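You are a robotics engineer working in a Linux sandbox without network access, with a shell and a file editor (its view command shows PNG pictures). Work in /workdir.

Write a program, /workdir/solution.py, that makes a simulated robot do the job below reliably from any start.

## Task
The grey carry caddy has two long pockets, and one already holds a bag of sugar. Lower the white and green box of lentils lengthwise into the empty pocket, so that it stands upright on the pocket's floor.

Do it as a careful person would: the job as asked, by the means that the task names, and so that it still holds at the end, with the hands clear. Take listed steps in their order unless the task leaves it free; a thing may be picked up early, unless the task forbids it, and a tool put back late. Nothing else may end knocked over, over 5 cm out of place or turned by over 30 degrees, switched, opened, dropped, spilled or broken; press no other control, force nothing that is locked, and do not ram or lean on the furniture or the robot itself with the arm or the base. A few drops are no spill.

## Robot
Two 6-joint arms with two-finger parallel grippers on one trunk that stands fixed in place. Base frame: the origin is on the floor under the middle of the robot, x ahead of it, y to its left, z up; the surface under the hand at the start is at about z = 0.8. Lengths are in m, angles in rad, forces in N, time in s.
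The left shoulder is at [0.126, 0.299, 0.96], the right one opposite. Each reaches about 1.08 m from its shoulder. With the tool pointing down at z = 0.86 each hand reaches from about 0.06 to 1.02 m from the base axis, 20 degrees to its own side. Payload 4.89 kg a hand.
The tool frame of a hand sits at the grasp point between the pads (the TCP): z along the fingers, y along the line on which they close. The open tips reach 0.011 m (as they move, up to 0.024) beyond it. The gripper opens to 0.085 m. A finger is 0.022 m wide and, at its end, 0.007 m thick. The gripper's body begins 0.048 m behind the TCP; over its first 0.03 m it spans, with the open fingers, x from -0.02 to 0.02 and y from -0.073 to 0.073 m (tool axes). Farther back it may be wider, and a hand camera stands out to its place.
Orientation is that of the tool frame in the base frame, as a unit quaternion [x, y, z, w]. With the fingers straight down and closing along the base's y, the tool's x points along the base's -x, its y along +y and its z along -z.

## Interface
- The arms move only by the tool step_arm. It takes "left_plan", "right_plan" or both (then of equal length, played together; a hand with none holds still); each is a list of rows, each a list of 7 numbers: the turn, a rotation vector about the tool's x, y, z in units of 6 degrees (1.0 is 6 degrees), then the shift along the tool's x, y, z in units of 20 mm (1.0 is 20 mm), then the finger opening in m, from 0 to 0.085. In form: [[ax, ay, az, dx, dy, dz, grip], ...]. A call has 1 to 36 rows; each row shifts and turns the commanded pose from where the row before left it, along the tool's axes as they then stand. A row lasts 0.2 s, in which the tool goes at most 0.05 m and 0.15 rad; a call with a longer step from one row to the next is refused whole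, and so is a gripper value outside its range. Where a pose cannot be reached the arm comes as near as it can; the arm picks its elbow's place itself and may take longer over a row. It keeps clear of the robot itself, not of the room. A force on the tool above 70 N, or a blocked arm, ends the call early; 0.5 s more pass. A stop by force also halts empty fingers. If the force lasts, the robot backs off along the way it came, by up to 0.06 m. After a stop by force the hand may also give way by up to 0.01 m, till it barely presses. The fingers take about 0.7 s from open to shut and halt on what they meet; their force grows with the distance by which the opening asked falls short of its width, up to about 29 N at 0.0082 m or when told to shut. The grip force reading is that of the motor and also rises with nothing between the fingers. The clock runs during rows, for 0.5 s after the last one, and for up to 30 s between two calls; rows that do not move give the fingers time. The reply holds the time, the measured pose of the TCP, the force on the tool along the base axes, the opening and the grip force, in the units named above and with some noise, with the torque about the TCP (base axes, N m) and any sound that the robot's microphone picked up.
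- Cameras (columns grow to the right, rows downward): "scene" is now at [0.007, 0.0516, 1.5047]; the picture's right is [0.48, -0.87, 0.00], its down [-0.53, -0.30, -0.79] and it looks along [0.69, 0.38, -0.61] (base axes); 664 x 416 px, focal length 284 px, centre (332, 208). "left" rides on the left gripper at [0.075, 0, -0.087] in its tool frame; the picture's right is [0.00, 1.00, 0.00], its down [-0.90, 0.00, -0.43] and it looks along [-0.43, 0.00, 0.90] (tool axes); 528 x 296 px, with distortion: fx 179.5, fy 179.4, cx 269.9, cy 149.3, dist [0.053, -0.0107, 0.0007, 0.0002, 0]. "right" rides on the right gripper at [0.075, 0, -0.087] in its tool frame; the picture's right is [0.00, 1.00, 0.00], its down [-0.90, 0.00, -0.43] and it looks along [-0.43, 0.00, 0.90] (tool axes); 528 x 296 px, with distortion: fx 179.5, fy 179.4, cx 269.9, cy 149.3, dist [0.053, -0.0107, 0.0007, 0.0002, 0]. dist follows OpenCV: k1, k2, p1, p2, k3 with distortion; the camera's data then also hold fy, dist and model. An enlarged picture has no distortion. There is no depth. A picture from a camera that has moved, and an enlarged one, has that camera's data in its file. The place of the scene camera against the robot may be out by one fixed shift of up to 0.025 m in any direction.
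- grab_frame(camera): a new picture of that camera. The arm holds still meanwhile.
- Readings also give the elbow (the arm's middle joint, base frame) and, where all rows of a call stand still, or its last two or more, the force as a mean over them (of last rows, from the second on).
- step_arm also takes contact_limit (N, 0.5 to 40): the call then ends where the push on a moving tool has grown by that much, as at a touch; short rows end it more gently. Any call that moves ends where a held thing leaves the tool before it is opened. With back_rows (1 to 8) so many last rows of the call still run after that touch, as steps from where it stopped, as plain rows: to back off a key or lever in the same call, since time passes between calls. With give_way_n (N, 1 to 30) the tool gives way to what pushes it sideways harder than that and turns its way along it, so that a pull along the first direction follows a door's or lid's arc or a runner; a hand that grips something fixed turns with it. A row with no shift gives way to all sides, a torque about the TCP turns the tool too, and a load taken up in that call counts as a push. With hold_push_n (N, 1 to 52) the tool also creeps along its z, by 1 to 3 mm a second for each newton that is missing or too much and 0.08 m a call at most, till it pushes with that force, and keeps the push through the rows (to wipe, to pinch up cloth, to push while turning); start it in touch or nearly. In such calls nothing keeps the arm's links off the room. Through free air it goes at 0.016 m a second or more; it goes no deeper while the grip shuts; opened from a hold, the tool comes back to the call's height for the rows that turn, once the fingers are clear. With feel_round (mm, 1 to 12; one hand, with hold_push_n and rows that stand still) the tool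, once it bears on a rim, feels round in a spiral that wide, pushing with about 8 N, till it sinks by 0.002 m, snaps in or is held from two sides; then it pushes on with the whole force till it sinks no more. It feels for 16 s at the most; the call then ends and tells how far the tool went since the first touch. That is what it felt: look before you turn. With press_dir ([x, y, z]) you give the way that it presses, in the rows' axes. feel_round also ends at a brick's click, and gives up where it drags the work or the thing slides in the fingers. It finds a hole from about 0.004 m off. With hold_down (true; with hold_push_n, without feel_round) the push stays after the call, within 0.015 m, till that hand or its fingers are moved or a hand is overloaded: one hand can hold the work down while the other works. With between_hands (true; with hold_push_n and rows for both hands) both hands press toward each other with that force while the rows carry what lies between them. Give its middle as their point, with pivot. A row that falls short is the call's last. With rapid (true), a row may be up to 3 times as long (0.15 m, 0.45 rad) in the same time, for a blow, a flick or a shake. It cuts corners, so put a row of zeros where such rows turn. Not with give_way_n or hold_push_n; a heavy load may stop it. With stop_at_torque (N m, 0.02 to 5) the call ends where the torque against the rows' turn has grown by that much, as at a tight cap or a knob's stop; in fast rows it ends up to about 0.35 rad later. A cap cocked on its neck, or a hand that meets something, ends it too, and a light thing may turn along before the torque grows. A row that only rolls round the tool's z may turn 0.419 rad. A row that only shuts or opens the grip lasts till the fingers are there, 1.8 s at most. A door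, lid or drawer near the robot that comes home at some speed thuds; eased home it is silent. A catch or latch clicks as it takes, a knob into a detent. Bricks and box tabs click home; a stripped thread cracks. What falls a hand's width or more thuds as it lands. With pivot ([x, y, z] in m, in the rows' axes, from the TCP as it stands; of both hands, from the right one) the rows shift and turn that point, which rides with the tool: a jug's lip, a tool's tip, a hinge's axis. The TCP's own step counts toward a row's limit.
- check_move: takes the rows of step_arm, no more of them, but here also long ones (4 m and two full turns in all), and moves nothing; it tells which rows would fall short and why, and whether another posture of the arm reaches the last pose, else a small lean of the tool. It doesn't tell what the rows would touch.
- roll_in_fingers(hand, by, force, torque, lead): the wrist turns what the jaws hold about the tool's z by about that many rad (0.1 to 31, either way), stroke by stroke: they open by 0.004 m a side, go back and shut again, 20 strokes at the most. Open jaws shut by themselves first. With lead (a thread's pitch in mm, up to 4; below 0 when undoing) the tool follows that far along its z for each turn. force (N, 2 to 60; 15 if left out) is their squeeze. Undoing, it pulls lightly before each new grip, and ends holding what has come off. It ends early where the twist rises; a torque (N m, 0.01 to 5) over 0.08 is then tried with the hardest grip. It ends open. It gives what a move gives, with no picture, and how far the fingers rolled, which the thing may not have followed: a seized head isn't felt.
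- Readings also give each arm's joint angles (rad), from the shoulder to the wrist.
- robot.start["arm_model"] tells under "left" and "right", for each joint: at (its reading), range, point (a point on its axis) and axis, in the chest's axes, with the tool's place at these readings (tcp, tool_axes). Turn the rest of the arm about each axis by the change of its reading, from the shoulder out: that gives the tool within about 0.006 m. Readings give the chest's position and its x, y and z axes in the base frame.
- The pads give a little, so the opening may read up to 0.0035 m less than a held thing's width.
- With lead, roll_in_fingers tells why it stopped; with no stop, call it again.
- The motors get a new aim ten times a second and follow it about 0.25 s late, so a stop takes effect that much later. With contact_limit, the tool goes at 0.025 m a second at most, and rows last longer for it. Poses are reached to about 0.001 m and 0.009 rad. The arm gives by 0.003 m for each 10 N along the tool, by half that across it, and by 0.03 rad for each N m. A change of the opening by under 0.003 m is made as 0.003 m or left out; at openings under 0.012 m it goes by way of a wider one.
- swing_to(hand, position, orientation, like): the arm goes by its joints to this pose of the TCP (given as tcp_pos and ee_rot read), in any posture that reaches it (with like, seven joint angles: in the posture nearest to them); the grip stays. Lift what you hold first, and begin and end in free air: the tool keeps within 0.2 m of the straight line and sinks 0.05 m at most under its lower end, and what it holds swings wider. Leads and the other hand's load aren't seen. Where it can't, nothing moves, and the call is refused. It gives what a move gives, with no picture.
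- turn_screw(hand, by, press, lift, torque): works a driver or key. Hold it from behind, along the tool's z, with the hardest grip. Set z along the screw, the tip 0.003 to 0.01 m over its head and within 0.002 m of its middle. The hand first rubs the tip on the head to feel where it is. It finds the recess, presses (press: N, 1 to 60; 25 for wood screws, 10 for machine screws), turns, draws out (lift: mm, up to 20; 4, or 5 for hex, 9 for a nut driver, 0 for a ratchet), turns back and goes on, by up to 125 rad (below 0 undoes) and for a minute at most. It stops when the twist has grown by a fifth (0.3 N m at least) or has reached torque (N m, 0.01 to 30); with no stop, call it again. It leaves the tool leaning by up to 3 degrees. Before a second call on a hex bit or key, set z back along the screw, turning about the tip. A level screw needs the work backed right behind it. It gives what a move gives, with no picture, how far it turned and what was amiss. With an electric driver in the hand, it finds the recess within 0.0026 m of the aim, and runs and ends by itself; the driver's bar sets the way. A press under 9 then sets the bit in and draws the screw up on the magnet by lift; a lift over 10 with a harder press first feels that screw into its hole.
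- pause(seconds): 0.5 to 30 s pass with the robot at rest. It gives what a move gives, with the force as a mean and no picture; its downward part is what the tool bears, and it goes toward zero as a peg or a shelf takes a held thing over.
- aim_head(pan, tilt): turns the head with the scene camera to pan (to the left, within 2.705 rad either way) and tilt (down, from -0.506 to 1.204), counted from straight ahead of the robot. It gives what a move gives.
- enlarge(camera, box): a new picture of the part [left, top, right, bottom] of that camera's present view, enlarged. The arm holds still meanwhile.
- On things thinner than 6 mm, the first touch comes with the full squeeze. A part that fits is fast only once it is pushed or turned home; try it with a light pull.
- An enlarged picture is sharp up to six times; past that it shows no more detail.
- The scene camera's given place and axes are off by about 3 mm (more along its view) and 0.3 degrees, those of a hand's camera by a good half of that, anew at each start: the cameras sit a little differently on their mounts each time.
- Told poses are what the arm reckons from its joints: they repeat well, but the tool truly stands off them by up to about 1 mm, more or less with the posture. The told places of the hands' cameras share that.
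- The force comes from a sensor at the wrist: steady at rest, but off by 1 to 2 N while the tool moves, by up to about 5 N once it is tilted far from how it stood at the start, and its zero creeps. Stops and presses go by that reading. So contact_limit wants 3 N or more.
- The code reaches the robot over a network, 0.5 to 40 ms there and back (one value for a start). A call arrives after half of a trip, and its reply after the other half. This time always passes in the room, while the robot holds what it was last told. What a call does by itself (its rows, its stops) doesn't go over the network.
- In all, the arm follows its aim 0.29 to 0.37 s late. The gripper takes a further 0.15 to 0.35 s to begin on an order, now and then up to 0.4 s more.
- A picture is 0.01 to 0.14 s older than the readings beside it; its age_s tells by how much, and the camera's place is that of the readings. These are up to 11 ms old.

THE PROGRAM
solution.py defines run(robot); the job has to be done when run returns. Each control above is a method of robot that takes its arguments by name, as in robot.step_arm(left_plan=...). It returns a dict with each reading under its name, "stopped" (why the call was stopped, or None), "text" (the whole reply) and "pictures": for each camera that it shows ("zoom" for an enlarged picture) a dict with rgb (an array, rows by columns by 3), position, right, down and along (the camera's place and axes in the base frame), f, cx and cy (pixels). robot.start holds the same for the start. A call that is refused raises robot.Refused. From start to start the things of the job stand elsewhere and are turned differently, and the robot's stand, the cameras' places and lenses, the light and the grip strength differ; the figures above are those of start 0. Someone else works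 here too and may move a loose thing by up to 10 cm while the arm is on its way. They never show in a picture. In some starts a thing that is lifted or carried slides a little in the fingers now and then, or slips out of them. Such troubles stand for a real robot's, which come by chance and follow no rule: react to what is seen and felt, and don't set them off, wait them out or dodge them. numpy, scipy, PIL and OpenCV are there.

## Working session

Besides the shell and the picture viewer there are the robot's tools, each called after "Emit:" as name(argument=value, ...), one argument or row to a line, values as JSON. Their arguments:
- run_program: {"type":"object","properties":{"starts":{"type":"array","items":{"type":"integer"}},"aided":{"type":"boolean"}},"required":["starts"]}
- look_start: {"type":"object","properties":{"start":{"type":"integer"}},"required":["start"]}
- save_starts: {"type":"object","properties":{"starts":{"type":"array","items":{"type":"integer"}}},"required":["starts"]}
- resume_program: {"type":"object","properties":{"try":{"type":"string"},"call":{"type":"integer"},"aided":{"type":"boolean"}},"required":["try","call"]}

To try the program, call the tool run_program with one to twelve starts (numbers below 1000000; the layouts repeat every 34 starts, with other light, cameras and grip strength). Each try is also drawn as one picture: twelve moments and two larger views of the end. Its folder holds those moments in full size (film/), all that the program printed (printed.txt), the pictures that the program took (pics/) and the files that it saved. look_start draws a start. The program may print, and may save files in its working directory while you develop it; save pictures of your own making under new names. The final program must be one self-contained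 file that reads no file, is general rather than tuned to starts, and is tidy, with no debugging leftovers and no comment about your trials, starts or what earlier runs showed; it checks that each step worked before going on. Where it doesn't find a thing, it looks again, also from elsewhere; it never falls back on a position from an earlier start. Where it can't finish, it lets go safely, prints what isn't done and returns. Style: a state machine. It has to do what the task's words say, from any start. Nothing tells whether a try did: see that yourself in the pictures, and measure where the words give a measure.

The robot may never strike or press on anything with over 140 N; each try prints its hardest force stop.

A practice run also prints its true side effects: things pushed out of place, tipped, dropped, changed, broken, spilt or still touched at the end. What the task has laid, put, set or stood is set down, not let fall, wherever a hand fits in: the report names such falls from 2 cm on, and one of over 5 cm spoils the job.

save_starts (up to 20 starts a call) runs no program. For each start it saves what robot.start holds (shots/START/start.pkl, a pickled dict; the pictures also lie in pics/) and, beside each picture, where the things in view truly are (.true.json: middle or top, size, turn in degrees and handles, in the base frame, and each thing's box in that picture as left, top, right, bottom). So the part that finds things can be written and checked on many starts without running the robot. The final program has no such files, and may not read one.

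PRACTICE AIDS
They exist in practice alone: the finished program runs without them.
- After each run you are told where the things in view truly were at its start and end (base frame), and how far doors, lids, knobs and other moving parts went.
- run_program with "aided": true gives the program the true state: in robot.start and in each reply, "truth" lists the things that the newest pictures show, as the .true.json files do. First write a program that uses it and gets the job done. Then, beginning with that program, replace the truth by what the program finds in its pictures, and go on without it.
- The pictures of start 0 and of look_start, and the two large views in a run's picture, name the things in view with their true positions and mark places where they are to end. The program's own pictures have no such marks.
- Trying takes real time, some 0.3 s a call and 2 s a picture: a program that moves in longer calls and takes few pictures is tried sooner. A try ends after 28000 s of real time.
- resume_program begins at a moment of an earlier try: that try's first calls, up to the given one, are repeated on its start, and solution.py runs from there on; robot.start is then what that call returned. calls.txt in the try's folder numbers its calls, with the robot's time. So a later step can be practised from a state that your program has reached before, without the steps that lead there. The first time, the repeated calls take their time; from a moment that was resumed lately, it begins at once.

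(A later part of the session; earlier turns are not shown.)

Emit:
run_program(
  starts=[15,1,3,4],
  aided=true,
)

```text
start 15: the program ran to its end; ended at 32 s after 23 calls; force stops 0; side effects: none; picture: runs/007_start15/film.png
truly, at the start (base frame, m): lentils box middle [0.394, 0.117, 0.885], turned 136.0 degrees; tumbler middle [0.68, -0.065, 0.846], turned -90.0 degrees; bag of sugar middle [0.432, 0.7, 0.873], turned -90.0 degrees; cereal bowl middle [0.73, 0.08, 0.834], turned -90.0 degrees; carry caddy middle [0.49, 0.7, 0.905], turned -90.0 degrees; kitchen timer dial middle [0.81, -0.07, 0.848], turned to 0.0 degrees (shut 0.0, open 355.0); kitchen timer middle [0.81, -0.07, 0.817], turned -90.0 degrees; sponge middle [0.65, 0.47, 0.816]; lid middle [0.93, 0.05, 0.859], turned 0.0 degrees
truly, at the end (base frame, m): lentils box middle [0.392, 0.118, 0.885], turned 136.0 degrees; bag of sugar middle [0.432, 0.7, 0.873], turned -90.0 degrees; carry caddy middle [0.49, 0.7, 0.905], turned -90.0 degrees; sponge middle [0.65, 0.47, 0.816]; cereal bowl middle [0.73, 0.08, 0.834], turned -90.0 degrees; tumbler middle [0.68, -0.065, 0.846], turned -90.0 degrees
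truly, parts that move: kitchen timer dial turns from 0 (shut) to 355 (open) degrees: 0 at the start, 0 to 0 on the way, 0 at the end; cutlery drawer slides from 0 (shut) to 330 (open) mm: 0 at the start, 0 to 0 on the way, 0 at the end
move right [0.56  0.011 1.12 ] err [-0.0001  0.0003  0.0001] 0.0 F [0.4, -0.2, -0.5] T [0.01, 0.06, -0.01] None [] t 1.5
move right [0.376 0.134 1.07 ] err [-0.      0.0002  0.    ] 0.007 F [-0.2, 1.9, -0.1] T [-0.11, -0.07, -0.13] None [] t 4.1
move right [0.376 0.134 0.94 ] err [ 0.0001 -0.0007 -0.0003] 0.008 F [-0.2, 2.4, -0.2] T [-0.17, -0.07, -0.14] None [] t 6.2
# open 7.3 rel [ 0.018 -0.017 -0.055] 0 [-0.45, 2.24, -0.25] [-0.18, -0.1, -0.12] 0.0852 0.1
jaws right 0.0523 38.2 [-0.3, 2.5, 0.3] None
# shut 10.2 rel [ 0.018 -0.017 -0.055] 0 [-0.02, 2.45, 0.28] [-0.16, -0.07, -0.13] 0.0523 38.9
move right [0.376 0.134 0.955] err [-0.0004  0.0001 -0.0007] 0.001 F [-0.8, 1.8, -3.8] T [-0.13, -0.12, -0.08] None [] t 11.1
# 0.015 12.2 rel [ 0.018 -0.017 -0.055] 0 [-0.78, 1.97, -3.85] [-0.16, -0.1, -0.1] 0.0523 38.4
move right [0.376 0.134 0.98 ] err [-0.     -0.0006 -0.0003] 0.001 F [-0.3, 1.9, -3.5] T [-0.11, -0.04, -0.14] None [] t 13.2
# 0.04 14.3 rel [ 0.018 -0.017 -0.055] 0 [-0.25, 1.95, -3.49] [-0.13, -0.02, -0.14] 0.0521 38.2
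move right [0.376 0.134 1.09 ] err [-0.      0.0006  0.0008] 0.013 F [-0.8, 1.8, -3.3] T [-0.1, -0.07, -0.08] None [] t 16.8
# 0.15 17.9 rel [ 0.018 -0.018 -0.062] 2 [-0.68, 1.68, -3.39] [-0.1, -0.05, -0.09] 0.0473 39.3
move right [0.376 0.134 1.09 ] err [0.0002 0.0003 0.    ] 0.009 F [-0.5, 2.2, -3.7] T [-0.16, -0.07, -0.14] None [] t 18.8
# 0.15 19.9 rel [ 0.019 -0.017 -0.062] 2 [-0.54, 2.1, -3.44] [-0.11, -0.05, -0.12] 0.0473 38.9
move right [0.376 0.134 0.98 ] err [-0.0002 -0.0003 -0.0002] 0.005 F [-1.1, 1.5, -2.8] T [-0.02, -0.07, -0.03] None [] t 21.7
# 0.04 22.8 rel [ 0.018 -0.018 -0.062] 2 [-1.02, 1.52, -2.96] [0.0, -0.08, -0.02] 0.0473 39.1
shot 0 right None (296, 528, 3) 2.26 None
move right [0.376 0.134 0.93 ] err [ 0.0004 -0.001   0.0189] 0.004 F [-0.7, 1.9, -2.8] T [-0.09, -0.05, -0.11] stopped in row 2 (right hand): the force on the tool changed by as much as was asked; the commanded pose now lies on the row's line, as far along as the tool got [] t 25.1
# down 26.2 rel [ 0.019 -0.017 -0.062] 2 [-0.47, 2.06, -2.66] [-0.14, -0.12, -0.1] 0.0473 39.1
jaws right 0.0852 0.1 [-0.5, 1.9, -0.2] None
# open 29.4 rel [ 0.017 -0.016 -0.064] 0 [-0.66, 1.98, -0.16] [-0.16, -0.12, -0.11] 0.0852 0.0
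move right [0.376 0.134 1.07 ] err [0.0011 0.0002 0.0001] 0.002 F [-0.9, 1.6, -0.5] T [-0.15, -0.16, -0.07] None [] t 30.8
# away 31.9 rel [ 0.015 -0.017 -0.185] 0 [-0.85, 1.55, -0.53] [-0.14, -0.18, -0.06] 0.0852 0.0

start 1: the program ran to its end; ended at 31 s after 23 calls; force stops 0; side effects: none; picture: runs/007_start1/film.png
truly, at the start (base frame, m): lentils box middle [0.578, -0.189, 0.885], turned 36.0 degrees; cereal bowl middle [0.644, -0.459, 0.834], turned -135.0 degrees; tumbler middle [0.506, -0.527, 0.846], turned -135.0 degrees; trivet middle [0.831, -0.279, 0.809], turned -135.0 degrees; kitchen timer dial middle [0.594, -0.622, 0.848], turned to 0.0 degrees (shut 0.0, open 355.0); lid middle [0.764, -0.622, 0.859], turned -45.0 degrees; kitchen timer middle [0.594, -0.622, 0.817], turned -135.0 degrees; bag of sugar middle [0.871, 0.19, 0.873], turned -135.0 degrees; food box middle [0.764, -0.622, 0.83], turned -45.0 degrees; sponge middle [0.863, -0.127, 0.816]; cutlery drawer middle [0.715, -0.149, 0.685], slid to 0.0 (shut 0.0, open 0.33); carry caddy middle [0.912, 0.149, 0.905], turned -135.0 degrees; pasta bowl middle [0.976, -0.467, 0.822], turned -135.0 degrees
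truly, at the end (base frame, m): lentils box middle [0.579, -0.189, 0.885], turned 36.0 degrees; cereal bowl middle [0.644, -0.459, 0.834], turned -135.0 degrees; bag of sugar middle [0.871, 0.19, 0.873], turned -135.0 degrees; trivet middle [0.831, -0.279, 0.809], turned -135.0 degrees; sponge middle [0.863, -0.127, 0.816]; tumbler middle [0.506, -0.527, 0.846], turned -135.0 degrees; carry caddy middle [0.912, 0.149, 0.905], turned -135.0 degrees; cutlery drawer middle [0.715, -0.149, 0.685], slid to 0.0 (shut 0.0, open 0.33)
truly, parts that move: kitchen timer dial turns from 0 (shut) to 355 (open) degrees: 0 at the start, 0 to 0 on the way, 0 at the end; cutlery drawer slides from 0 (shut) to 330 (open) mm: 0 at the start, 0 to 0 on the way, 0 at the end
629 -0.344  1.12 ] err [-0.0004 -0.0004 -0.0001] 0.002 F [-0.4, -0.1, -0.2] T [0.01, -0.07, -0.01] None [] t 1.3
move right [ 0.558 -0.204  1.07 ] err [0.     0.0002 0.0005] 0.005 F [-2.4, -0.3, 0.4] T [0.04, -0.24, -0.14] None [] t 3.8
move right [ 0.558 -0.204  0.94 ] err [ 0.      0.0003 -0.0001] 0.005 F [-2.4, 0.2, -0.4] T [0.03, -0.3, -0.19] None [] t 5.9
# open 7.0 rel [ 0.02   0.014 -0.055] 0 [-2.47, 0.06, -0.41] [0.04, -0.28, -0.16] 0.0852 0.1
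jaws right 0.0512 32.2 [-4.1, -1.4, 4.8] None
# shut 10.0 rel [ 0.021  0.015 -0.055] 0 [-3.83, -1.02, 3.63] [-0.13, 0.16, -0.12] 0.0512 31.6
move right [ 0.558 -0.204  0.955] err [ 0.0005 -0.     -0.0016] 0.005 F [-2.6, 0.3, -3.9] T [0.02, -0.3, -0.22] None [] t 10.9
# 0.015 12.0 rel [ 0.02   0.015 -0.056] 0 [-2.5, 0.07, -3.96] [0.02, -0.28, -0.21] 0.0512 31.8
move right [ 0.558 -0.204  0.98 ] err [-0.001   0.0006 -0.0003] 0.007 F [-3.1, -0.3, -3.5] T [0.05, -0.32, -0.21] None [] t 13.1
# 0.04 14.2 rel [ 0.02   0.014 -0.056] 0 [-3.09, -0.28, -3.59] [0.05, -0.34, -0.22] 0.0512 32.1
move right [ 0.558 -0.204  1.09 ] err [ 0.0003 -0.0007  0.0003] 0.007 F [-3.2, -0.4, -4.2] T [0.09, -0.39, -0.21] None [] t 16.1
# 0.15 17.2 rel [ 0.021  0.015 -0.056] 0 [-3.14, -0.57, -4.02] [0.09, -0.35, -0.19] 0.0512 32.1
move right [ 0.558 -0.204  1.09 ] err [-0.0001 -0.0004  0.    ] 0.005 F [-3.1, -0.7, -4.1] T [0.11, -0.38, -0.18] None [] t 18.1
# 0.15 19.2 rel [ 0.02   0.015 -0.056] 0 [-3.03, -0.73, -3.97] [0.11, -0.36, -0.17] 0.0512 32.1
move right [ 0.558 -0.204  0.98 ] err [-0.0002 -0.0005 -0.    ] 0.008 F [-3.2, 0.1, -3.5] T [0.0, -0.34, -0.24] None [] t 21.1
# 0.04 22.2 rel [ 0.02   0.014 -0.056] 1 [-3.18, -0.2, -3.54] [0.01, -0.31, -0.2] 0.0512 31.9
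shot 0 right None (296, 528, 3) 2.46 None
move right [ 0.558 -0.204  0.93 ] err [0.0006 0.0002 0.0107] 0.007 F [-3.2, -0.7, -3.3] T [0.15, -0.41, -0.16] stopped in row 2 (right hand): the force on the tool changed by as much as was asked; the commanded pose now lies on the row's line, as far along as the tool got [] t 24.7
# down 25.8 rel [ 0.02   0.014 -0.056] 0 [-3.42, -0.67, -3.59] [0.08, -0.36, -0.17] 0.0512 32.0
jaws right 0.0852 0.0 [-3.1, -0.7, -0.4] None
# open 28.8 rel [ 0.02   0.014 -0.056] 0 [-3.22, -0.67, -0.47] [0.11, -0.36, -0.15] 0.0852 0.1
move right [ 0.558 -0.204  1.07 ] err [-0.0002 -0.     -0.0006] 0.005 F [-3.3, 0.0, -0.8] T [0.07, -0.41, -0.24] None [] t 30.3
# away 31.4 rel [ 0.021  0.015 -0.185] 0 [-3.18, -0.15, -0.99] [0.11, -0.43, -0.22] 0.0852 0.1

start 3: the program ran to its end; ended at 32 s after 23 calls; force stops 0; side effects: none; picture: runs/007_start3/film.png
truly, at the start (base frame, m): lentils box middle [0.485, -0.247, 0.885], turned -138.0 degrees; cereal bowl middle [0.644, -0.459, 0.834], turned -135.0 degrees; tumbler middle [0.506, -0.527, 0.846], turned -135.0 degrees; bag of sugar middle [0.871, 0.19, 0.873], turned -135.0 degrees; kitchen timer dial middle [0.594, -0.622, 0.848], turned to 0.0 degrees (shut 0.0, open 355.0); trivet middle [0.831, -0.279, 0.809], turned -135.0 degrees; carry caddy middle [0.912, 0.149, 0.905], turned -135.0 degrees; kitchen timer middle [0.594, -0.622, 0.817], turned -135.0 degrees; lid middle [0.764, -0.622, 0.859], turned -45.0 degrees
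truly, at the end (base frame, m): lentils box middle [0.486, -0.248, 0.885], turned -138.0 degrees; tumbler middle [0.506, -0.527, 0.846], turned -135.0 degrees; cereal bowl middle [0.644, -0.459, 0.834], turned -135.0 degrees; bag of sugar middle [0.871, 0.19, 0.873], turned -135.0 degrees; carry caddy middle [0.912, 0.149, 0.905], turned -135.0 degrees; kitchen timer dial middle [0.594, -0.622, 0.848], turned to 0.0 degrees (shut 0.0, open 355.0); trivet middle [0.831, -0.279, 0.809], turned -135.0 degrees
truly, parts that move: kitchen timer dial turns from 0 (shut) to 355 (open) degrees: 0 at the start, 0 to 0 on the way, 0 at the end; cutlery drawer slides from 0 (shut) to 330 (open) mm: 0 at the start, 0 to 0 on the way, 0 at the end
move right [ 0.582 -0.333  1.12 ] err [-0.0001  0.0001  0.0001] 0.0 F [0.3, 0.0, -0.2] T [-0.01, 0.05, 0.0] None [] t 1.6
move right [ 0.466 -0.264  1.07 ] err [0.0006 0.0002 0.0003] 0.005 F [0.3, 1.7, 1.6] T [-0.3, 0.14, -0.09] None [] t 4.1
move right [ 0.466 -0.264  0.94 ] err [-0.0012  0.     -0.0006] 0.004 F [0.1, 1.5, 2.0] T [-0.29, 0.14, -0.07] None [] t 6.2
# open 7.3 rel [ 0.02   0.017 -0.055] 0 [-0.06, 1.57, 1.86] [-0.31, 0.13, -0.11] 0.0851 0.1
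jaws right 0.0517 41.6 [0.5, 0.8, 1.7] None
# shut 10.5 rel [ 0.02   0.017 -0.055] 0 [0.51, 0.84, 2.0] [-0.17, 0.2, -0.01] 0.0517 41.6
move right [ 0.466 -0.264  0.955] err [-0.0002 -0.0002 -0.0006] 0.004 F [0.1, 1.8, -1.5] T [-0.35, 0.18, -0.13] None [] t 11.4
# 0.015 12.5 rel [ 0.019  0.017 -0.054] 0 [0.43, 1.97, -1.02] [-0.37, 0.23, -0.09] 0.0517 41.6
move right [ 0.466 -0.264  0.98 ] err [ 0.0002 -0.0005  0.0002] 0.008 F [0.3, 2.0, -1.8] T [-0.35, 0.15, -0.12] None [] t 13.6
# 0.04 14.8 rel [ 0.019  0.017 -0.055] 0 [0.52, 2.24, -1.84] [-0.37, 0.19, -0.12] 0.0517 41.2
move right [ 0.466 -0.264  1.09 ] err [0.0004 0.0003 0.0002] 0.003 F [0.3, 1.6, -1.4] T [-0.34, 0.2, -0.09] None [] t 16.7
# 0.15 17.8 rel [ 0.019  0.017 -0.054] 0 [0.23, 1.55, -1.65] [-0.32, 0.17, -0.09] 0.0517 41.2
move right [ 0.466 -0.264  1.09 ] err [0.0005 0.0002 0.0002] 0.003 F [0.2, 1.5, -1.9] T [-0.29, 0.14, -0.09] None [] t 18.7
# 0.15 19.8 rel [ 0.019  0.017 -0.054] 0 [0.28, 1.57, -1.67] [-0.33, 0.2, -0.06] 0.0517 41.7
move right [ 0.466 -0.264  0.98 ] err [-0.0011  0.0002 -0.0002] 0.007 F [0.6, 1.6, -1.5] T [-0.32, 0.19, -0.04] None [] t 21.7
# 0.04 22.8 rel [ 0.019  0.017 -0.055] 0 [0.73, 1.51, -1.4] [-0.29, 0.21, -0.03] 0.0517 41.1
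shot 0 right None (296, 528, 3) 2.1 None
move right [ 0.466 -0.264  0.93 ] err [-0.     -0.0006  0.0099] 0.005 F [0.6, 2.4, -1.4] T [-0.41, 0.23, -0.11] stopped in row 2 (right hand): the force on the tool changed by as much as was asked; the commanded pose now lies on the row's line, as far along as the tool got [] t 25.5
# down 26.6 rel [ 0.019  0.016 -0.055] 0 [0.74, 2.14, -1.4] [-0.36, 0.24, -0.06] 0.0511 41.1
jaws right 0.0851 0.2 [0.7, 1.7, 1.6] None
# open 29.6 rel [ 0.019  0.016 -0.055] 0 [0.6, 1.8, 1.69] [-0.31, 0.18, -0.07] 0.0851 0.1
move right [ 0.466 -0.264  1.07 ] err [-0.0009  0.0006 -0.0005] 0.004 F [0.3, 1.5, 1.4] T [-0.27, 0.13, -0.07] None [] t 31.1
# away 32.2 rel [ 0.02   0.015 -0.184] 0 [0.18, 1.59, 1.4] [-0.29, 0.11, -0.1] 0.0851 0.0

start 4: the program ran to its end; ended at 37 s after 23 calls; force stops 0; side effects: lentil box is still touched; picture: runs/007_start4/film.png
truly, at the start (base frame, m): lentils box middle [0.561, -0.17, 0.885], turned -164.0 degrees; cereal bowl middle [0.643, -0.46, 0.834], turned -135.0 degrees; bag of sugar middle [0.871, 0.19, 0.873], turned -135.0 degrees; tumbler middle [0.506, -0.527, 0.846], turned -135.0 degrees; carry caddy middle [0.912, 0.148, 0.905], turned -135.0 degrees; trivet middle [0.831, -0.279, 0.809], turned -135.0 degrees; kitchen timer dial middle [0.594, -0.622, 0.848], turned to 0.0 degrees (shut 0.0, open 355.0); lid middle [0.764, -0.622, 0.859], turned -45.0 degrees; kitchen timer middle [0.594, -0.622, 0.817], turned -135.0 degrees; food box middle [0.764, -0.622, 0.83], turned -45.0 degrees; pasta bowl middle [0.976, -0.467, 0.822], turned -135.0 degrees; sponge middle [0.863, -0.127, 0.816]
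truly, at the end (base frame, m): lentils box middle [0.539, -0.177, 0.989], turned -166.0 degrees; bag of sugar middle [0.871, 0.19, 0.873], turned -135.0 degrees; carry caddy middle [0.912, 0.148, 0.905], turned -135.0 degrees; cereal bowl middle [0.643, -0.46, 0.834], turned -135.0 degrees; trivet middle [0.831, -0.279, 0.809], turned -135.0 degrees; sponge middle [0.863, -0.127, 0.816]; tumbler middle [0.506, -0.527, 0.846], turned -135.0 degrees; cutlery drawer middle [0.715, -0.149, 0.685], slid to 0.0 (shut 0.0, open 0.33)
truly, parts that move: kitchen timer dial turns from 0 (shut) to 355 (open) degrees: 0 at the start, 0 to 0 on the way, 0 at the end; cutlery drawer slides from 0 (shut) to 330 (open) mm: 0 at the start, 0 to 0 on the way, 0 at the end
] err [-0.0008  0.0001 -0.0001] 0.008 F [-0.9, 0.2, 0.6] T [-0.1, 0.0, 0.1] None [] t 3.7
move right [ 0.537 -0.177  0.94 ] err [ 0.0001  0.0008 -0.    ] 0.01 F [-0.3, -0.3, 1.4] T [-0.09, 0.14, 0.18] None [] t 5.8
# open 7.0 rel [ 0.024  0.006 -0.055] 0 [-0.55, -0.31, 1.35] [-0.08, 0.08, 0.17] 0.0851 0.1
jaws right 0.0515 39.4 [0.0, -0.4, 1.3] None
# shut 10.2 rel [ 0.025  0.006 -0.055] 0 [-0.08, -0.37, 1.29] [-0.14, -0.13, 0.12] 0.0515 38.7
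move right [ 0.537 -0.177  0.955] err [ 0.0003 -0.0007 -0.0008] 0.007 F [-0.7, -0.1, -2.1] T [-0.11, 0.11, 0.1] None [] t 11.2
# 0.015 12.3 rel [ 0.024  0.006 -0.055] 1 [-0.54, 0.2, -2.16] [-0.13, 0.15, 0.11] 0.0515 38.8
move right [ 0.537 -0.177  0.98 ] err [-0.0001 -0.0002  0.0009] 0.006 F [-0.1, 0.1, 3.3] T [0.01, 0.07, 0.09] stopped in row 2 (right hand): the held thing left the tool; the commanded pose is now the measured one [] t 13.8
# 0.04 15.0 rel [ 0.014  0.003 -0.096] 0 [-0.2, -0.36, 1.81] [-0.1, 0.05, 0.12] 0.0423 37.3
move right [ 0.537 -0.177  1.09 ] err [ 0.0001  0.0001 -0.0038] 0.006 F [-0.5, -0.9, 0.7] T [0.01, 0.05, 0.2] stopped in row 6 (right hand): the held thing left the tool; the commanded pose is now the measured one [] t 16.7
# 0.15 17.9 rel [-0.     0.003 -0.202] 0 [-0.69, -0.54, 0.76] [-0.03, 0.02, 0.13] 0.0 32.6
move right [ 0.537 -0.177  1.09 ] err [-0.0001  0.0001 -0.0004] 0.007 F [-0.5, 0.0, 1.1] T [-0.08, 0.09, 0.11] None [] t 18.8
# 0.15 19.9 rel [ 0.     0.003 -0.204] 0 [-0.31, -0.05, 0.95] [-0.08, 0.07, 0.09] 0.0 32.1
move right [ 0.537 -0.177  0.98 ] err [-0.0001 -0.      0.0004] 0.005 F [-0.7, -0.3, 1.4] T [-0.08, 0.07, 0.14] None [] t 21.8
# 0.04 22.9 rel [ 0.     0.003 -0.096] 0 [-0.65, -0.15, 1.39] [-0.11, 0.1, 0.11] 0.0 33.0
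shot 0 right None (296, 528, 3) 0.82 None
move right [ 0.537 -0.177  0.93 ] err [-0.0005  0.0002  0.0334] 0.005 F [-0.3, 0.3, 1.5] T [-0.1, 0.1, 0.12] stopped in row 2 (right hand): the force on the tool changed by as much as was asked; the commanded pose now lies on the row's line, as far along as the tool got [] t 24.7
# down 25.8 rel [ 0.     0.003 -0.078] 0 [-0.48, -0.14, 1.24] [-0.09, 0.15, 0.14] 0.0 32.3
jaws right 0.008 0.0 [-0.3, 0.9, 4.7] None
# open 33.8 rel [ 0.002 -0.    -0.08 ] 0 [-1.78, 0.78, 4.91] [-0.08, 0.14, 0.12] 0.008 0.1
move right [ 0.537 -0.177  1.07 ] err [ 0.0008 -0.0003 -0.002 ] 0.005 F [-0.2, -0.1, -2.1] T [-0.1, 0.11, 0.15] None [] t 36.0
# away 37.1 rel [ 0.001  0.    -0.08 ] 1 [-0.53, -0.07, -2.07] [-0.1, 0.08, 0.12] 0.008 0.1
```

```bash
cd /workdir; python3 -c "
import pickle,cv2,numpy as np,glob
ims=[pickle.load(open(f'runs/007_start{s}/log.pkl','rb'))[0]['pic']['rgb'][:,:,::-1] for s in (15,1,3)]
f=cv2.imread('runs/007_start1/film/'+sorted(__import__('os').listdir('runs/007_start1/film'))[5]);print(f.shape,sorted(__import__('os').listdir('runs/007_start1/film')))
o=np.hstack(ims);o=np.vstack([o,np.zeros((f.shape[0],o.shape[1],3),np.uint8)]);o[296:,:f.shape[1]]=f[:,:o.shape[1]]
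cv2.imwrite('pics/a.png',o)"
```

```text
(400, 640, 3) ['00_0s.png', '01_6s.png', '02_6s.png', '03_12s.png', '04_12s.png', '05_17s.png', '06_17s.png', '07_25s.png', '08_25s.png', '09_30s.png', '10_30s.png', '11_31s.png']
```

View /workdir/pics/a.png

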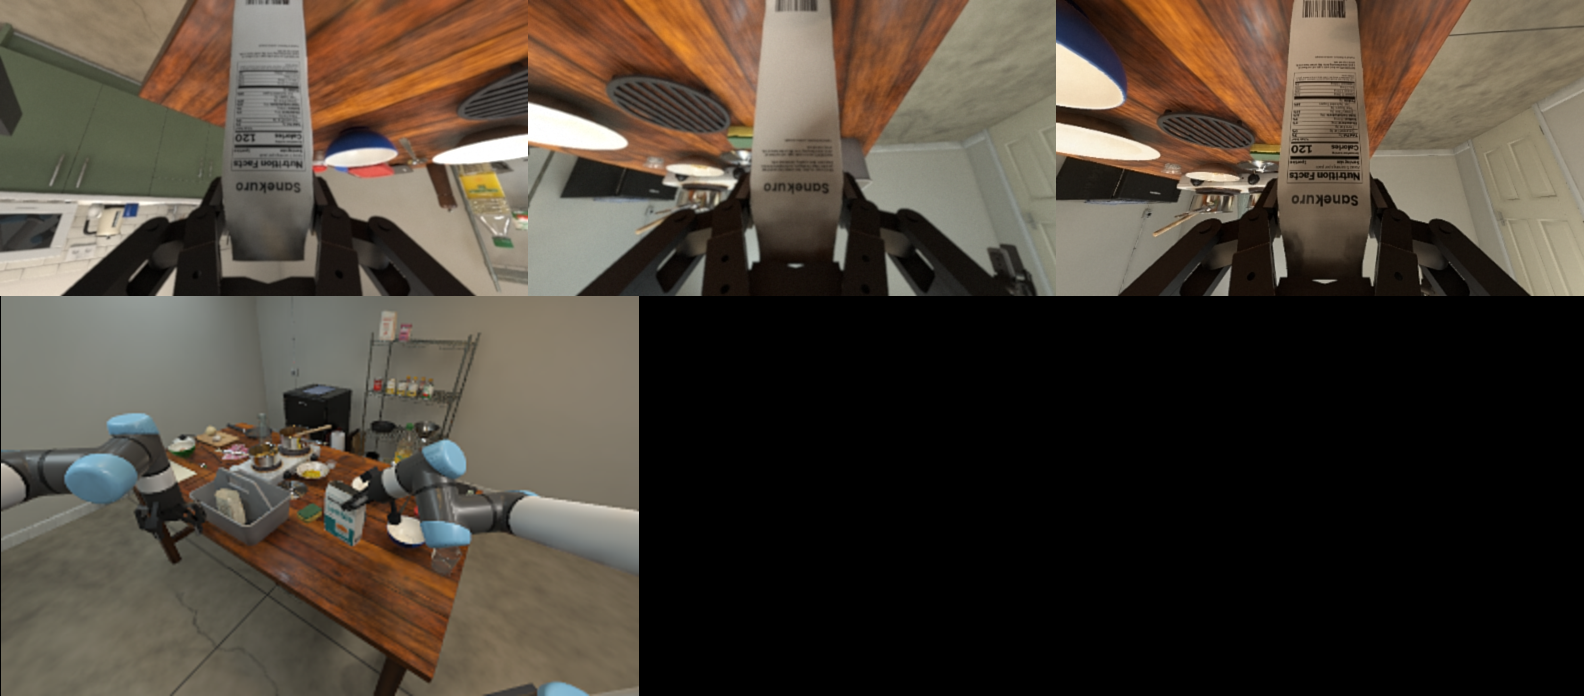

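```bash
cd /workdir; cat > dev/p1_head.py <<'E'
"""Stand the box of lentils in the empty pocket of the carry caddy.

The hand cameras find box and caddy by fitting models of them to the pictures.
One hand takes the box by an upper corner, leaning along its length. That
lengthens the arm's reach and keeps the hand clear of the caddy's handle.
Lengths are in m and angles in rad; a pose is a pair (position, axes).
"""
from collections import namedtuple

import cv2
import numpy as np
from scipy.spatial.transform import Rotation

UP = np.array([0.0, 0.0, 1.0])
TABLE = 0.8

# The box, from the middle of its foot: x along its width, y across, z up.
BOX_X, BOX_Y = 0.055, 0.0225
SHOULDER, BOX_TOP = 0.149, 0.170
MOUTH_X, MOUTH_Y = 0.0515, 0.018

# The caddy, from the middle of its foot: x along the pockets, y across, z up.
RIM_X, RIM_Y, RIM_Z = 0.179, 0.129, 0.120
FOOT_X, FOOT_Y, FLOOR_Z = 0.163, 0.113, 0.004
HANDLE_X, HANDLE_Y, HANDLE_Z = 0.100, 0.006, 0.210
PLATE_X, PLATE_Z = 0.171, 0.110
SPOT_X, SPOT_Y = 0.085, 0.070

# The hand.
OPEN, SHUT = 0.085, 0.0
CAMERA = np.array([0.075, 0.0, -0.087])
PALM = 0.048
GRIP_Z = 0.135
CARRY_Z = RIM_Z + 0.035
TRAVEL_Z = TABLE + 0.33

Pose = namedtuple("Pose", "p R")


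class Trouble(Exception):
    """A step did not go as it should."""


# ---------------------------------------------------------------- geometry

def heading(yaw):
    return np.array([np.cos(yaw), np.sin(yaw), 0.0])


def turn(axis, angle):
    return Rotation.from_rotvec(np.multiply.outer(angle, axis)).as_matrix()


def wrap(angle, period=2 * np.pi):
    return (angle + period / 2) % period - period / 2


def yaw_of(vector):
    return np.arctan2(vector[1], vector[0])


def compose(a, b):
    return Pose(a.p + a.R @ b.p, a.R @ b.R)


def invert(a):
    return Pose(-a.R.T @ a.p, a.R.T)


def shifted(pose, shift):
    return Pose(pose.p + shift, pose.R)


def reversed_end(pose):
    """The same box or caddy, reckoned from its other end."""
    return Pose(pose.p, pose.R * [-1, -1, 1])


def leaning(frame, back, height, lean, aside=0.0):
    """A tool pose behind and above a frame, the fingers leaning toward its x."""
    axes = turn([0, 1, 0], -lean) * [-1, 1, -1]
    return compose(frame, Pose(np.array([-back, aside, height]), axes))


def between(a, b, shares, long_way=False):
    """Poses on the straight way from a to b."""
    spin = Rotation.from_matrix(a.R.T @ b.R).as_rotvec()
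    if long_way:
        spin = spin * (1 - 2 * np.pi / max(np.linalg.norm(spin), 1e-6))
    return [Pose(a.p + s * (b.p - a.p), a.R @ turn(spin, s)) for s in shares]


def angle_between(a, b):
    return Rotation.from_matrix(a.R.T @ b.R).magnitude()


E
cat > dev/p2_arm.py <<'E'
# -------------------------------------------------------------------- arms

class Arm:
    """One arm: its readings, its reach and its moves."""

    def __init__(self, robot, name, readings):
        self.robot, self.name, self.readings = robot, name, readings
        self.side = 1 if name == "left" else -1
        self.grip = OPEN
        model = readings["arm_model"][name]
        points, axes = np.array(model["point"]), np.array(model["axis"])
        self.base = points[0] + readings["chest position"]
        self.upper = np.linalg.norm(np.cross(points[3] - points[1], axes[1]))
        self.fore = np.linalg.norm(np.cross(points[4] - points[3], axes[1]))
        self.offset = (points[5] - points[0]) @ axes[1]
        self.wrist = abs((points[6] - points[5]) @ axes[5])
        self.hand = (model["tcp"] - points[5]) @ np.array(model["tool_axes"])[2]
        self.range = np.delete(model["range"], 2, axis=0)

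    def reading(self, what):
        return np.array(self.readings[f"{self.name}_{what}"])

    @property
    def pose(self):
        return Pose(self.reading("tcp_pos"), Rotation.from_quat(self.reading("ee_rot")).as_matrix())

    @property
    def opening(self):
        return float(self.reading("opening"))

    def joints(self, pose):
        """Joint angles for a pose with the elbow up, or None if it is out of easy reach."""
        centre = pose.p - self.hand * pose.R[:, 2] - self.base
        radius = np.hypot(centre[0], centre[1])
        if radius < 0.22:
            return None
        swing = yaw_of(centre) - np.arcsin(self.offset / radius)
        axes = turn(UP, -swing) @ pose.R * [-1, 1, -1]
        pitch = np.arctan2(axes[0, 2], axes[2, 2])
        sway = -np.arcsin(np.clip(axes[1, 2], -1, 1))
        roll = np.arctan2(axes[1, 0], axes[1, 1])
        out = centre @ heading(swing) - self.wrist * np.cos(pitch)
        up = centre[2] + self.wrist * np.sin(pitch)
        a, b = self.upper, self.fore
        elbow = np.arccos(np.clip((out ** 2 + up ** 2 - a * a - b * b) / (2 * a * b), -1, 1))
        shoulder = np.arctan2(out, up) - np.arctan2(b * np.sin(elbow), a + b * np.cos(elbow))
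        q = np.array([-self.side * swing, shoulder, elbow, shoulder + elbow - pitch,
                      np.pi / 2 + self.side * sway, self.side * roll])
        inside = np.all((q > self.range[:, 0] + 0.06) & (q < self.range[:, 1] - 0.06))
        return q if inside and 0.35 < elbow < 2.65 and abs(sway) < 1.25 else None

    def way(self, start, goal, step=0.045, twist=0.14):
        """Eased row poses from start to goal that the joints can follow, or None."""
        angle = angle_between(start, goal)
        for long_way in (False, True):
            span = max(np.linalg.norm(goal.p - start.p) / step,
                       (2 * np.pi - angle if long_way else angle) / twist)
            pace = np.ones(int(np.ceil(span)) + 2)
            pace[[0, -1]] = 0.5
            poses = between(start, goal, np.cumsum(pace) / pace.sum(), long_way)
            joints = [self.joints(pose) for pose in poses]
            if all(q is not None for q in joints) and np.abs(np.diff(joints, axis=0)).max() < 1:
                return poses
            if angle < 1:
                break
        return None

    def rows(self, start, poses):
        rows = []
        for before, pose in zip([start] + poses, poses):
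            step = compose(invert(before), pose)
            spin = Rotation.from_matrix(step.R).as_rotvec(degrees=True)
            rows.append([float(v) for v in (*spin / 6, *step.p / 0.02, self.grip)])
        return rows

    def call(self, control, **arguments):
        reply = getattr(self.robot, control)(**arguments)
        self.readings.update(reply)
        return reply

    def follow(self, poses, **options):
        """Play row poses. Returns why the arm stopped early, or None."""
        rows = self.rows(self.pose, poses)
        for first in range(0, len(rows), 36):
            reply = self.call("step_arm", **{self.name + "_plan": rows[first:first + 36]}, **options)
            if reply["stopped"]:
                return reply["stopped"]
        return None

    def try_move(self, goal, step=0.045, twist=0.14, **options):
        """Go straight to a pose. Returns why the arm stopped early, or None."""
        poses = self.way(self.pose, goal, step, twist)
        if poses is None:
            raise Trouble(f"the {self.name} arm has no straight way to {goal.p.round(3)}")
        return self.follow(poses, **options)

    def move(self, goal, **options):
        """Go straight to a pose and make sure of having arrived."""
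        for _ in range(2):
            stopped = self.try_move(goal, **options)
            if stopped:
                raise Trouble(stopped)
            if np.linalg.norm(self.pose.p - goal.p) < 0.003 and angle_between(self.pose, goal) < 0.03:
                return
        raise Trouble(f"the {self.name} hand fell short of {goal.p.round(3)}")

    def rise(self):
        if self.pose.p[2] < TRAVEL_Z - 0.01:
            self.move(shifted(self.pose, UP * (TRAVEL_Z - self.pose.p[2])))

    def travel(self, goal):
        """Take the empty hand to a pose, passing above the things on the table."""
        self.rise()
        above = shifted(goal, UP * max(0.0, TRAVEL_Z - goal.p[2]))
        if self.way(self.pose, above) is None:
            like = self.joints(above)
            if like is None:
                raise Trouble(f"the {self.name} arm does not reach {above.p.round(3)}")
            self.call("swing_to", hand=self.name, position=above.p.tolist(),
                      orientation=Rotation.from_matrix(above.R).as_quat().tolist(),
                      like=np.insert(like, 2, 0.0).tolist())
        self.move(above)
        if above.p[2] > goal.p[2]:
            self.move(goal)

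    def set_grip(self, opening):
        self.grip = opening
        self.follow([self.pose] * 2)

    def force(self):
        """The steady force on the tool."""
        self.call("pause", seconds=0.5)
        return self.reading("mean force")

    def picture(self):
        return self.call("grab_frame", camera=self.name)["pictures"][self.name]


E
cat > dev/aid_job.py <<'E'
import pickle
LOG=[]
def tr(r,name):
    t=[t for t in r['truth'] if t['name']==name]
    return t[0] if t else None
def tpose(t):
    return Pose(np.array([*t['centre'][:2],TABLE]),turn(UP,np.radians(t['yaw'])))
def grasp_on(box, lean):
    reach = (PALM - 0.005 - (BOX_TOP - GRIP_Z) * np.cos(lean)) / np.sin(lean)
    return leaning(box, MOUTH_X - reach, GRIP_Z, lean)
def run(robot):
    r=dict(robot.start); arms={n:Arm(robot,n,r) for n in ('left','right')}
    known={}
    def shot(a,tag):
        p=a.picture()
        for t in r['truth']: known[t['name']]=t
        LOG.append(dict(tag=tag,cam=a.name,pic=dict(p),truth={t['name']:t for t in r['truth']},tcp=tuple(a.pose),opening=a.opening))
        b=tr(r,'lentils box');c=tr(r,'carry caddy')
        print(tag,r['clock'],b and (b['centre'],b['yaw'],b['tilt']),c and (c['centre'],c['yaw']),a.opening,a.reading('force'))
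    try:
        O=Pose(np.array([0,0,TABLE]),np.eye(3))
        for a in arms.values(): a.travel(leaning(O,-.47,.55,.15,a.side*.33))
        for a in arms.values(): shot(a,'survey')
        cad=tpose(known['carry caddy'])
        if cad.R[:,0]@heading(1.0)<0: cad=reversed_end(cad)
        a=arms['left' if cad.p[1]>.5 else 'right']; idle=arms['right' if cad.p[1]>.5 else 'left']
        idle.travel(leaning(O,-.40,.55,.15,idle.side*.5))
        a.travel(leaning(cad,.29,.42,.58)); shot(a,'caddy')
        if known['lentils box']['tilt']>10: return
        lean=np.radians(50)
        for attempt in range(4):
            box=tpose(known['lentils box'])
            opts=[b for b in (box,reversed_end(box)) if all(a.joints(p) is not None for p in (grasp_on(b,lean),leaning(b,.073,.34,.3),shifted(grasp_on(b,lean),-.1*grasp_on(b,lean).R[:,2])))]
            box=max(opts,key=lambda b:b.R[:,0]@cad.R[:,0])
            a.travel(leaning(box,.073,.34,.3)); shot(a,'look')
            if np.linalg.norm(tpose(known['lentils box']).p-box.p)>.004: continue
            g=grasp_on(box,lean)
            a.move(shifted(g,-.1*g.R[:,2])); shot(a,'pre')
            if np.linalg.norm(tpose(known['lentils box']).p-box.p)>.004: continue
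            a.move(g,step=.02); shot(a,'at')
            f0=a.force(); a.set_grip(SHUT); shot(a,'shut')
            st=a.try_move(shifted(g,UP*CARRY_Z),step=.02); print(st,a.force()-f0); shot(a,'lifted')
            if st:
                a.set_grip(OPEN); a.move(shifted(a.pose,-.08*g.R[:,2])); continue
            break
        hold=compose(invert(box),g)
        cad2=tpose(known['carry caddy']); cad=cad2 if cad2.R[:,0]@cad.R[:,0]>0 else reversed_end(cad2)
        spot=compose(cad,Pose(np.array([-SPOT_X,-SPOT_Y,FLOOR_Z]),np.eye(3))); down=compose(spot,hold)
        over=shifted(down,UP*CARRY_Z)
        a.move(shifted(over,-.14*cad.R[:,0]),step=.03,twist=.1); shot(a,'standoff')
        a.move(over,step=.02); shot(a,'over'); f0=a.force()
        st=a.try_move(shifted(down,-UP*.005),step=.02,contact_limit=4); print(st and st[:60],a.pose.p-down.p,a.force()-f0); shot(a,'down')
        a.set_grip(a.opening+.012); print('open',a.opening,a.force()-f0); shot(a,'released')
        a.move(shifted(a.pose,-.08*down.R[:,2]),step=.02); shot(a,'back')
        a.set_grip(OPEN); a.move(leaning(cad,.29,.42,.58)); shot(a,'final')
    except Trouble as e: print('TROUBLE',e)
    finally: pickle.dump(LOG,open('log.pkl','wb'))
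E
cat dev/p1_head.py dev/p2_arm.py dev/aid_job.py > solution.py
```

```text
(no output)
```

Emit:
run_program(
  starts=[2,0],
  aided=true,
)

```text
start 2: the program crashed; ended at 7 s after 6 calls; force stops 0; side effects: none; picture: runs/008_start2/film.png
truly, at the start (base frame, m): lentils box middle [0.726, 0.008, 0.885], turned -88.0 degrees; bag of sugar middle [0.906, 0.225, 0.873], turned -135.0 degrees; cereal bowl middle [0.679, -0.424, 0.834], turned -135.0 degrees; tumbler middle [0.541, -0.491, 0.846], turned -135.0 degrees; carry caddy middle [0.948, 0.184, 0.905], turned -135.0 degrees; trivet middle [0.866, -0.244, 0.809], turned -135.0 degrees
truly, at the end (base frame, m): lentils box middle [0.726, 0.008, 0.885], turned -88.0 degrees; caddy top [0.989, 0.142, 0.804], turned -135.0 degrees
survey 7.4 ([0.726, 0.008, 0.885], -88.0, 0) None 0.0851 [0.8 0.  0.4]
survey 7.4 ([0.726, 0.008, 0.885], -88.0, 0) None 0.0851 [-0.5  0.2 -0.2]
Traceback (most recent call last):
  File "solution.py", line 258, in run
    cad=tpose(known['carry caddy'])
              ~~~~~^^^^^^^^^^^^^^^
KeyError: 'carry caddy'

start 0: the program crashed; ended at 7 s after 5 calls; force stops 0; side effects: none; picture: runs/008_start0/film.png
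truly, at the start (base frame, m): lentils box middle [0.404, 0.346, 0.885], turned 99.0 degrees; bag of sugar middle [0.432, 0.7, 0.873], turned -90.0 degrees; carry caddy middle [0.49, 0.7, 0.905], turned -90.0 degrees; sponge middle [0.65, 0.47, 0.816]; cutlery drawer middle [0.561, 0.35, 0.685], slid to 0.0 (shut 0.0, open 0.33); trivet middle [0.735, 0.34, 0.809], turned -90.0 degrees; steel pan lid middle [0.76, 0.668, 0.817], turned -90.0 degrees; tumbler middle [0.68, -0.065, 0.846], turned -90.0 degrees
truly, at the end (base frame, m): lentils box middle [0.404, 0.346, 0.885], turned 99.0 degrees; caddy top [0.549, 0.7, 0.804], turned -90.0 degrees
truly, parts that move: cutlery drawer slides from 0 (shut) to 330 (open) mm: 0 at the start, 0 to 0 on the way, 0 at the end
survey 7.1 ([0.404, 0.346, 0.885], 99.0, 0) None 0.0852 [ 0.9  0.6 -0.3]
survey 7.1 ([0.404, 0.346, 0.885], 99.0, 0) None 0.0852 [0.1 0.  0. ]
Traceback (most recent call last):
  File "solution.py", line 258, in run
    cad=tpose(known['carry caddy'])
              ~~~~~^^^^^^^^^^^^^^^
KeyError: 'carry caddy'
```

```bash
cd /workdir; python3 - <<'E'
s=open('dev/aid_job.py').read()
s=s.replace("""        p=a.picture()
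""","""        p=a.picture()
        k=tr(r,'caddy')
        if k and not tr(r,'carry caddy'):
            r['truth']=list(r['truth'])+[dict(name='carry caddy',centre=list(np.round(np.array(k['top'])-.0585*heading(np.radians(k['yaw']+90)),4).tolist()),yaw=k['yaw'])]
""")
open('dev/aid_job.py','w').write(s)
E
cat dev/p1_head.py dev/p2_arm.py dev/aid_job.py > solution.py
```

```text
(no output)
```

Emit:
run_program(
  starts=[2,0],
  aided=true,
)

```text
start 2: the program ran to its end; ended at 48 s after 37 calls; force stops 0; side effects: none; picture: runs/009_start2/film.png
truly, at the start (base frame, m): lentils box middle [0.726, 0.008, 0.885], turned -88.0 degrees; bag of sugar middle [0.906, 0.225, 0.873], turned -135.0 degrees; cereal bowl middle [0.679, -0.424, 0.834], turned -135.0 degrees; tumbler middle [0.541, -0.491, 0.846], turned -135.0 degrees; carry caddy middle [0.948, 0.184, 0.905], turned -135.0 degrees; trivet middle [0.866, -0.244, 0.809], turned -135.0 degrees
truly, at the end (base frame, m): lentils box middle [0.938, 0.075, 0.889], turned -135.0 degrees; sponge middle [0.898, -0.092, 0.816]
truly, parts that move: cutlery drawer slides from 0 (shut) to 330 (open) mm: 0 at the start, 0 to 0 on the way, 0 at the end; small plate knob turns from 0 (shut) to -250 (open) degrees: -0 at the start, -0 to -0 on the way, -0 at the end
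survey 7.4 ([0.726, 0.008, 0.885], -88.0, 0) None 0.0851 [0.8 0.  0.4]
survey 7.4 ([0.726, 0.008, 0.885], -88.0, 0) ([0.9476, 0.1834, 0.804], -135.0) 0.0851 [-0.5  0.2 -0.2]
caddy 12.5 ([0.726, 0.008, 0.885], -88.0, 0) ([0.9476, 0.1834, 0.804], -135.0) 0.0851 [ 1.   0.4 -1.9]
look 15.0 ([0.726, 0.008, 0.885], -88.0, 0) ([0.948, 0.184, 0.905], -135.0) 0.0851 [ 1.2 -0.3 -0.7]
pre 17.0 ([0.726, 0.008, 0.885], -88.0, 0) ([0.948, 0.184, 0.905], -135.0) 0.0851 [ 3.1 -1.6 -1.3]
at 19.1 ([0.726, 0.008, 0.885], -88.0, 0) ([0.948, 0.184, 0.905], -135.0) 0.0851 [ 3.2 -1.5 -1.5]
shut 22.4 ([0.726, 0.008, 0.885], -88.0, 0) ([0.948, 0.184, 0.905], -135.0) 0.056 [ 2.9 -1.6 -1.3]
None [-0.6   0.44 -3.58]
lifted 26.1 ([0.726, 0.009, 1.04], -88.0, 0) ([0.948, 0.184, 0.905], -135.0) 0.056 [ 2.5 -1.2 -4.8]
standoff 28.9 ([0.839, -0.024, 1.045], -135.0, 0) ([0.948, 0.184, 0.905], -135.0) 0.056 [ 1.4  0.  -5.8]
over 31.4 ([0.938, 0.075, 1.045], -135.0, 0) ([0.948, 0.184, 0.905], -135.0) 0.056 [ 1.3 -0.1 -6.3]
stopped in row 11 (right hand): the force on the tool change [ 0.00059758 -0.00010747 -0.0006    ] [0.14 0.25 0.66]
down 40.6 ([0.938, 0.075, 0.889], -135.0, 0) ([0.948, 0.184, 0.905], -135.0) 0.056 [ 1.5  0.3 -5.9]
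open 0.0679 [ 0.74 -0.91  4.62]
released 42.8 ([0.938, 0.075, 0.889], -135.0, 0) ([0.947, 0.184, 0.905], -135.0) 0.0679 [ 2.  -0.9 -1.8]
back 44.7 ([0.938, 0.075, 0.889], -135.0, 0) ([0.947, 0.184, 0.905], -135.0) 0.0683 [ 1.6  0.3 -3. ]
final 48.4 ([0.938, 0.075, 0.889], -135.0, 0) None 0.0851 [ 1.8  0.3 -2.2]

start 0: the program ran to its end; ended at 48 s after 36 calls; force stops 0; side effects: none; picture: runs/009_start0/film.png
truly, at the start (base frame, m): lentils box middle [0.404, 0.346, 0.885], turned 99.0 degrees; bag of sugar middle [0.432, 0.7, 0.873], turned -90.0 degrees; carry caddy middle [0.49, 0.7, 0.905], turned -90.0 degrees; sponge middle [0.65, 0.47, 0.816]; cutlery drawer middle [0.561, 0.35, 0.685], slid to 0.0 (shut 0.0, open 0.33); trivet middle [0.735, 0.34, 0.809], turned -90.0 degrees; steel pan lid middle [0.76, 0.668, 0.817], turned -90.0 degrees; tumbler middle [0.68, -0.065, 0.846], turned -90.0 degrees
truly, at the end (base frame, m): lentils box middle [0.559, 0.614, 0.889], turned 89.0 degrees; sponge middle [0.65, 0.47, 0.816]
truly, parts that move: cutlery drawer slides from 0 (shut) to 330 (open) mm: 0 at the start, 0 to 0 on the way, 0 at the end; small plate knob turns from 0 (shut) to -250 (open) degrees: -0 at the start, -0 to -0 on the way, -0 at the end
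survey 7.1 ([0.404, 0.346, 0.885], 99.0, 0) ([0.4905, 0.7, 0.804], -90.0) 0.0852 [ 0.1  0.9 -0.4]
survey 7.1 ([0.404, 0.346, 0.885], 99.0, 0) ([0.4905, 0.7, 0.804], -90.0) 0.0852 [-0.1 -0.2 -0.2]
caddy 12.6 ([0.404, 0.346, 0.885], 99.0, 0) ([0.4905, 0.7, 0.804], -90.0) 0.0852 [1.6 0.4 0.3]
look 14.5 ([0.404, 0.346, 0.885], 99.0, 0) ([0.4905, 0.7, 0.804], -90.0) 0.0852 [1.2 0.4 0.1]
pre 16.6 ([0.404, 0.346, 0.885], 99.0, 0) None 0.0852 [1.9 1.  0.8]
at 18.8 ([0.404, 0.346, 0.885], 99.0, 0) ([0.49, 0.7, 0.905], -90.0) 0.0852 [1.7 0.8 0.4]
shut 21.9 ([0.404, 0.346, 0.885], 99.0, 0) ([0.49, 0.7, 0.905], -90.0) 0.0568 [2.  1.1 0.9]
None [-0.15  0.23 -3.63]
lifted 25.6 ([0.404, 0.346, 1.04], 99.0, 0) ([0.49, 0.7, 0.905], -90.0) 0.0568 [ 1.6  1.1 -3.1]
standoff 28.1 ([0.56, 0.474, 1.045], 90.0, 0) ([0.49, 0.7, 0.905], -90.0) 0.0568 [ 0.9  1.3 -2.8]
over 30.7 ([0.561, 0.615, 1.045], 90.0, 0) ([0.49, 0.7, 0.905], -90.0) 0.0568 [ 1.1  0.9 -2.9]
stopped in row 11 (left hand): the force on the tool changed [ 0.0003      0.00023597 -0.0004    ] [0.45 0.49 0.63]
down 40.0 ([0.56, 0.615, 0.889], 90.0, 0) ([0.49, 0.7, 0.905], -90.0) 0.0564 [ 1.6  1.7 -2. ]
open 0.0688 [1.75 0.69 3.52]
released 42.4 ([0.559, 0.614, 0.889], 89.0, 0) ([0.489, 0.699, 0.905], -90.0) 0.0688 [2.9 1.7 0.6]
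back 44.3 ([0.559, 0.614, 0.889], 89.0, 0) ([0.489, 0.699, 0.905], -90.0) 0.0688 [ 1.9  1.2 -0.1]
final 48.2 ([0.559, 0.614, 0.889], 89.0, 0) None 0.0848 [ 1.5  0.9 -0.4]
```

```bash
cd /workdir; python3 - <<'E'
s=open('dev/aid_job.py').read()
s=s.replace("PALM - 0.005","GRIP_DEPTH").replace("LOG=[]","LOG=[]\n_f=open('notes.txt','w')\ndef print(*a): _f.write(' '.join(map(str,a))+'\\n'); _f.flush()")
open('dev/aid_job.py','w').write(s)
s=open('dev/p1_head.py').read()
s=s.replace("PALM = 0.048\nGRIP_Z = 0.135","GRIP_DEPTH = 0.033\nGRIP_Z = 0.137")
open('dev/p1_head.py','w').write(s)
E
cat dev/p1_head.py dev/p2_arm.py dev/aid_job.py > solution.py
```

```text
(no output)
```

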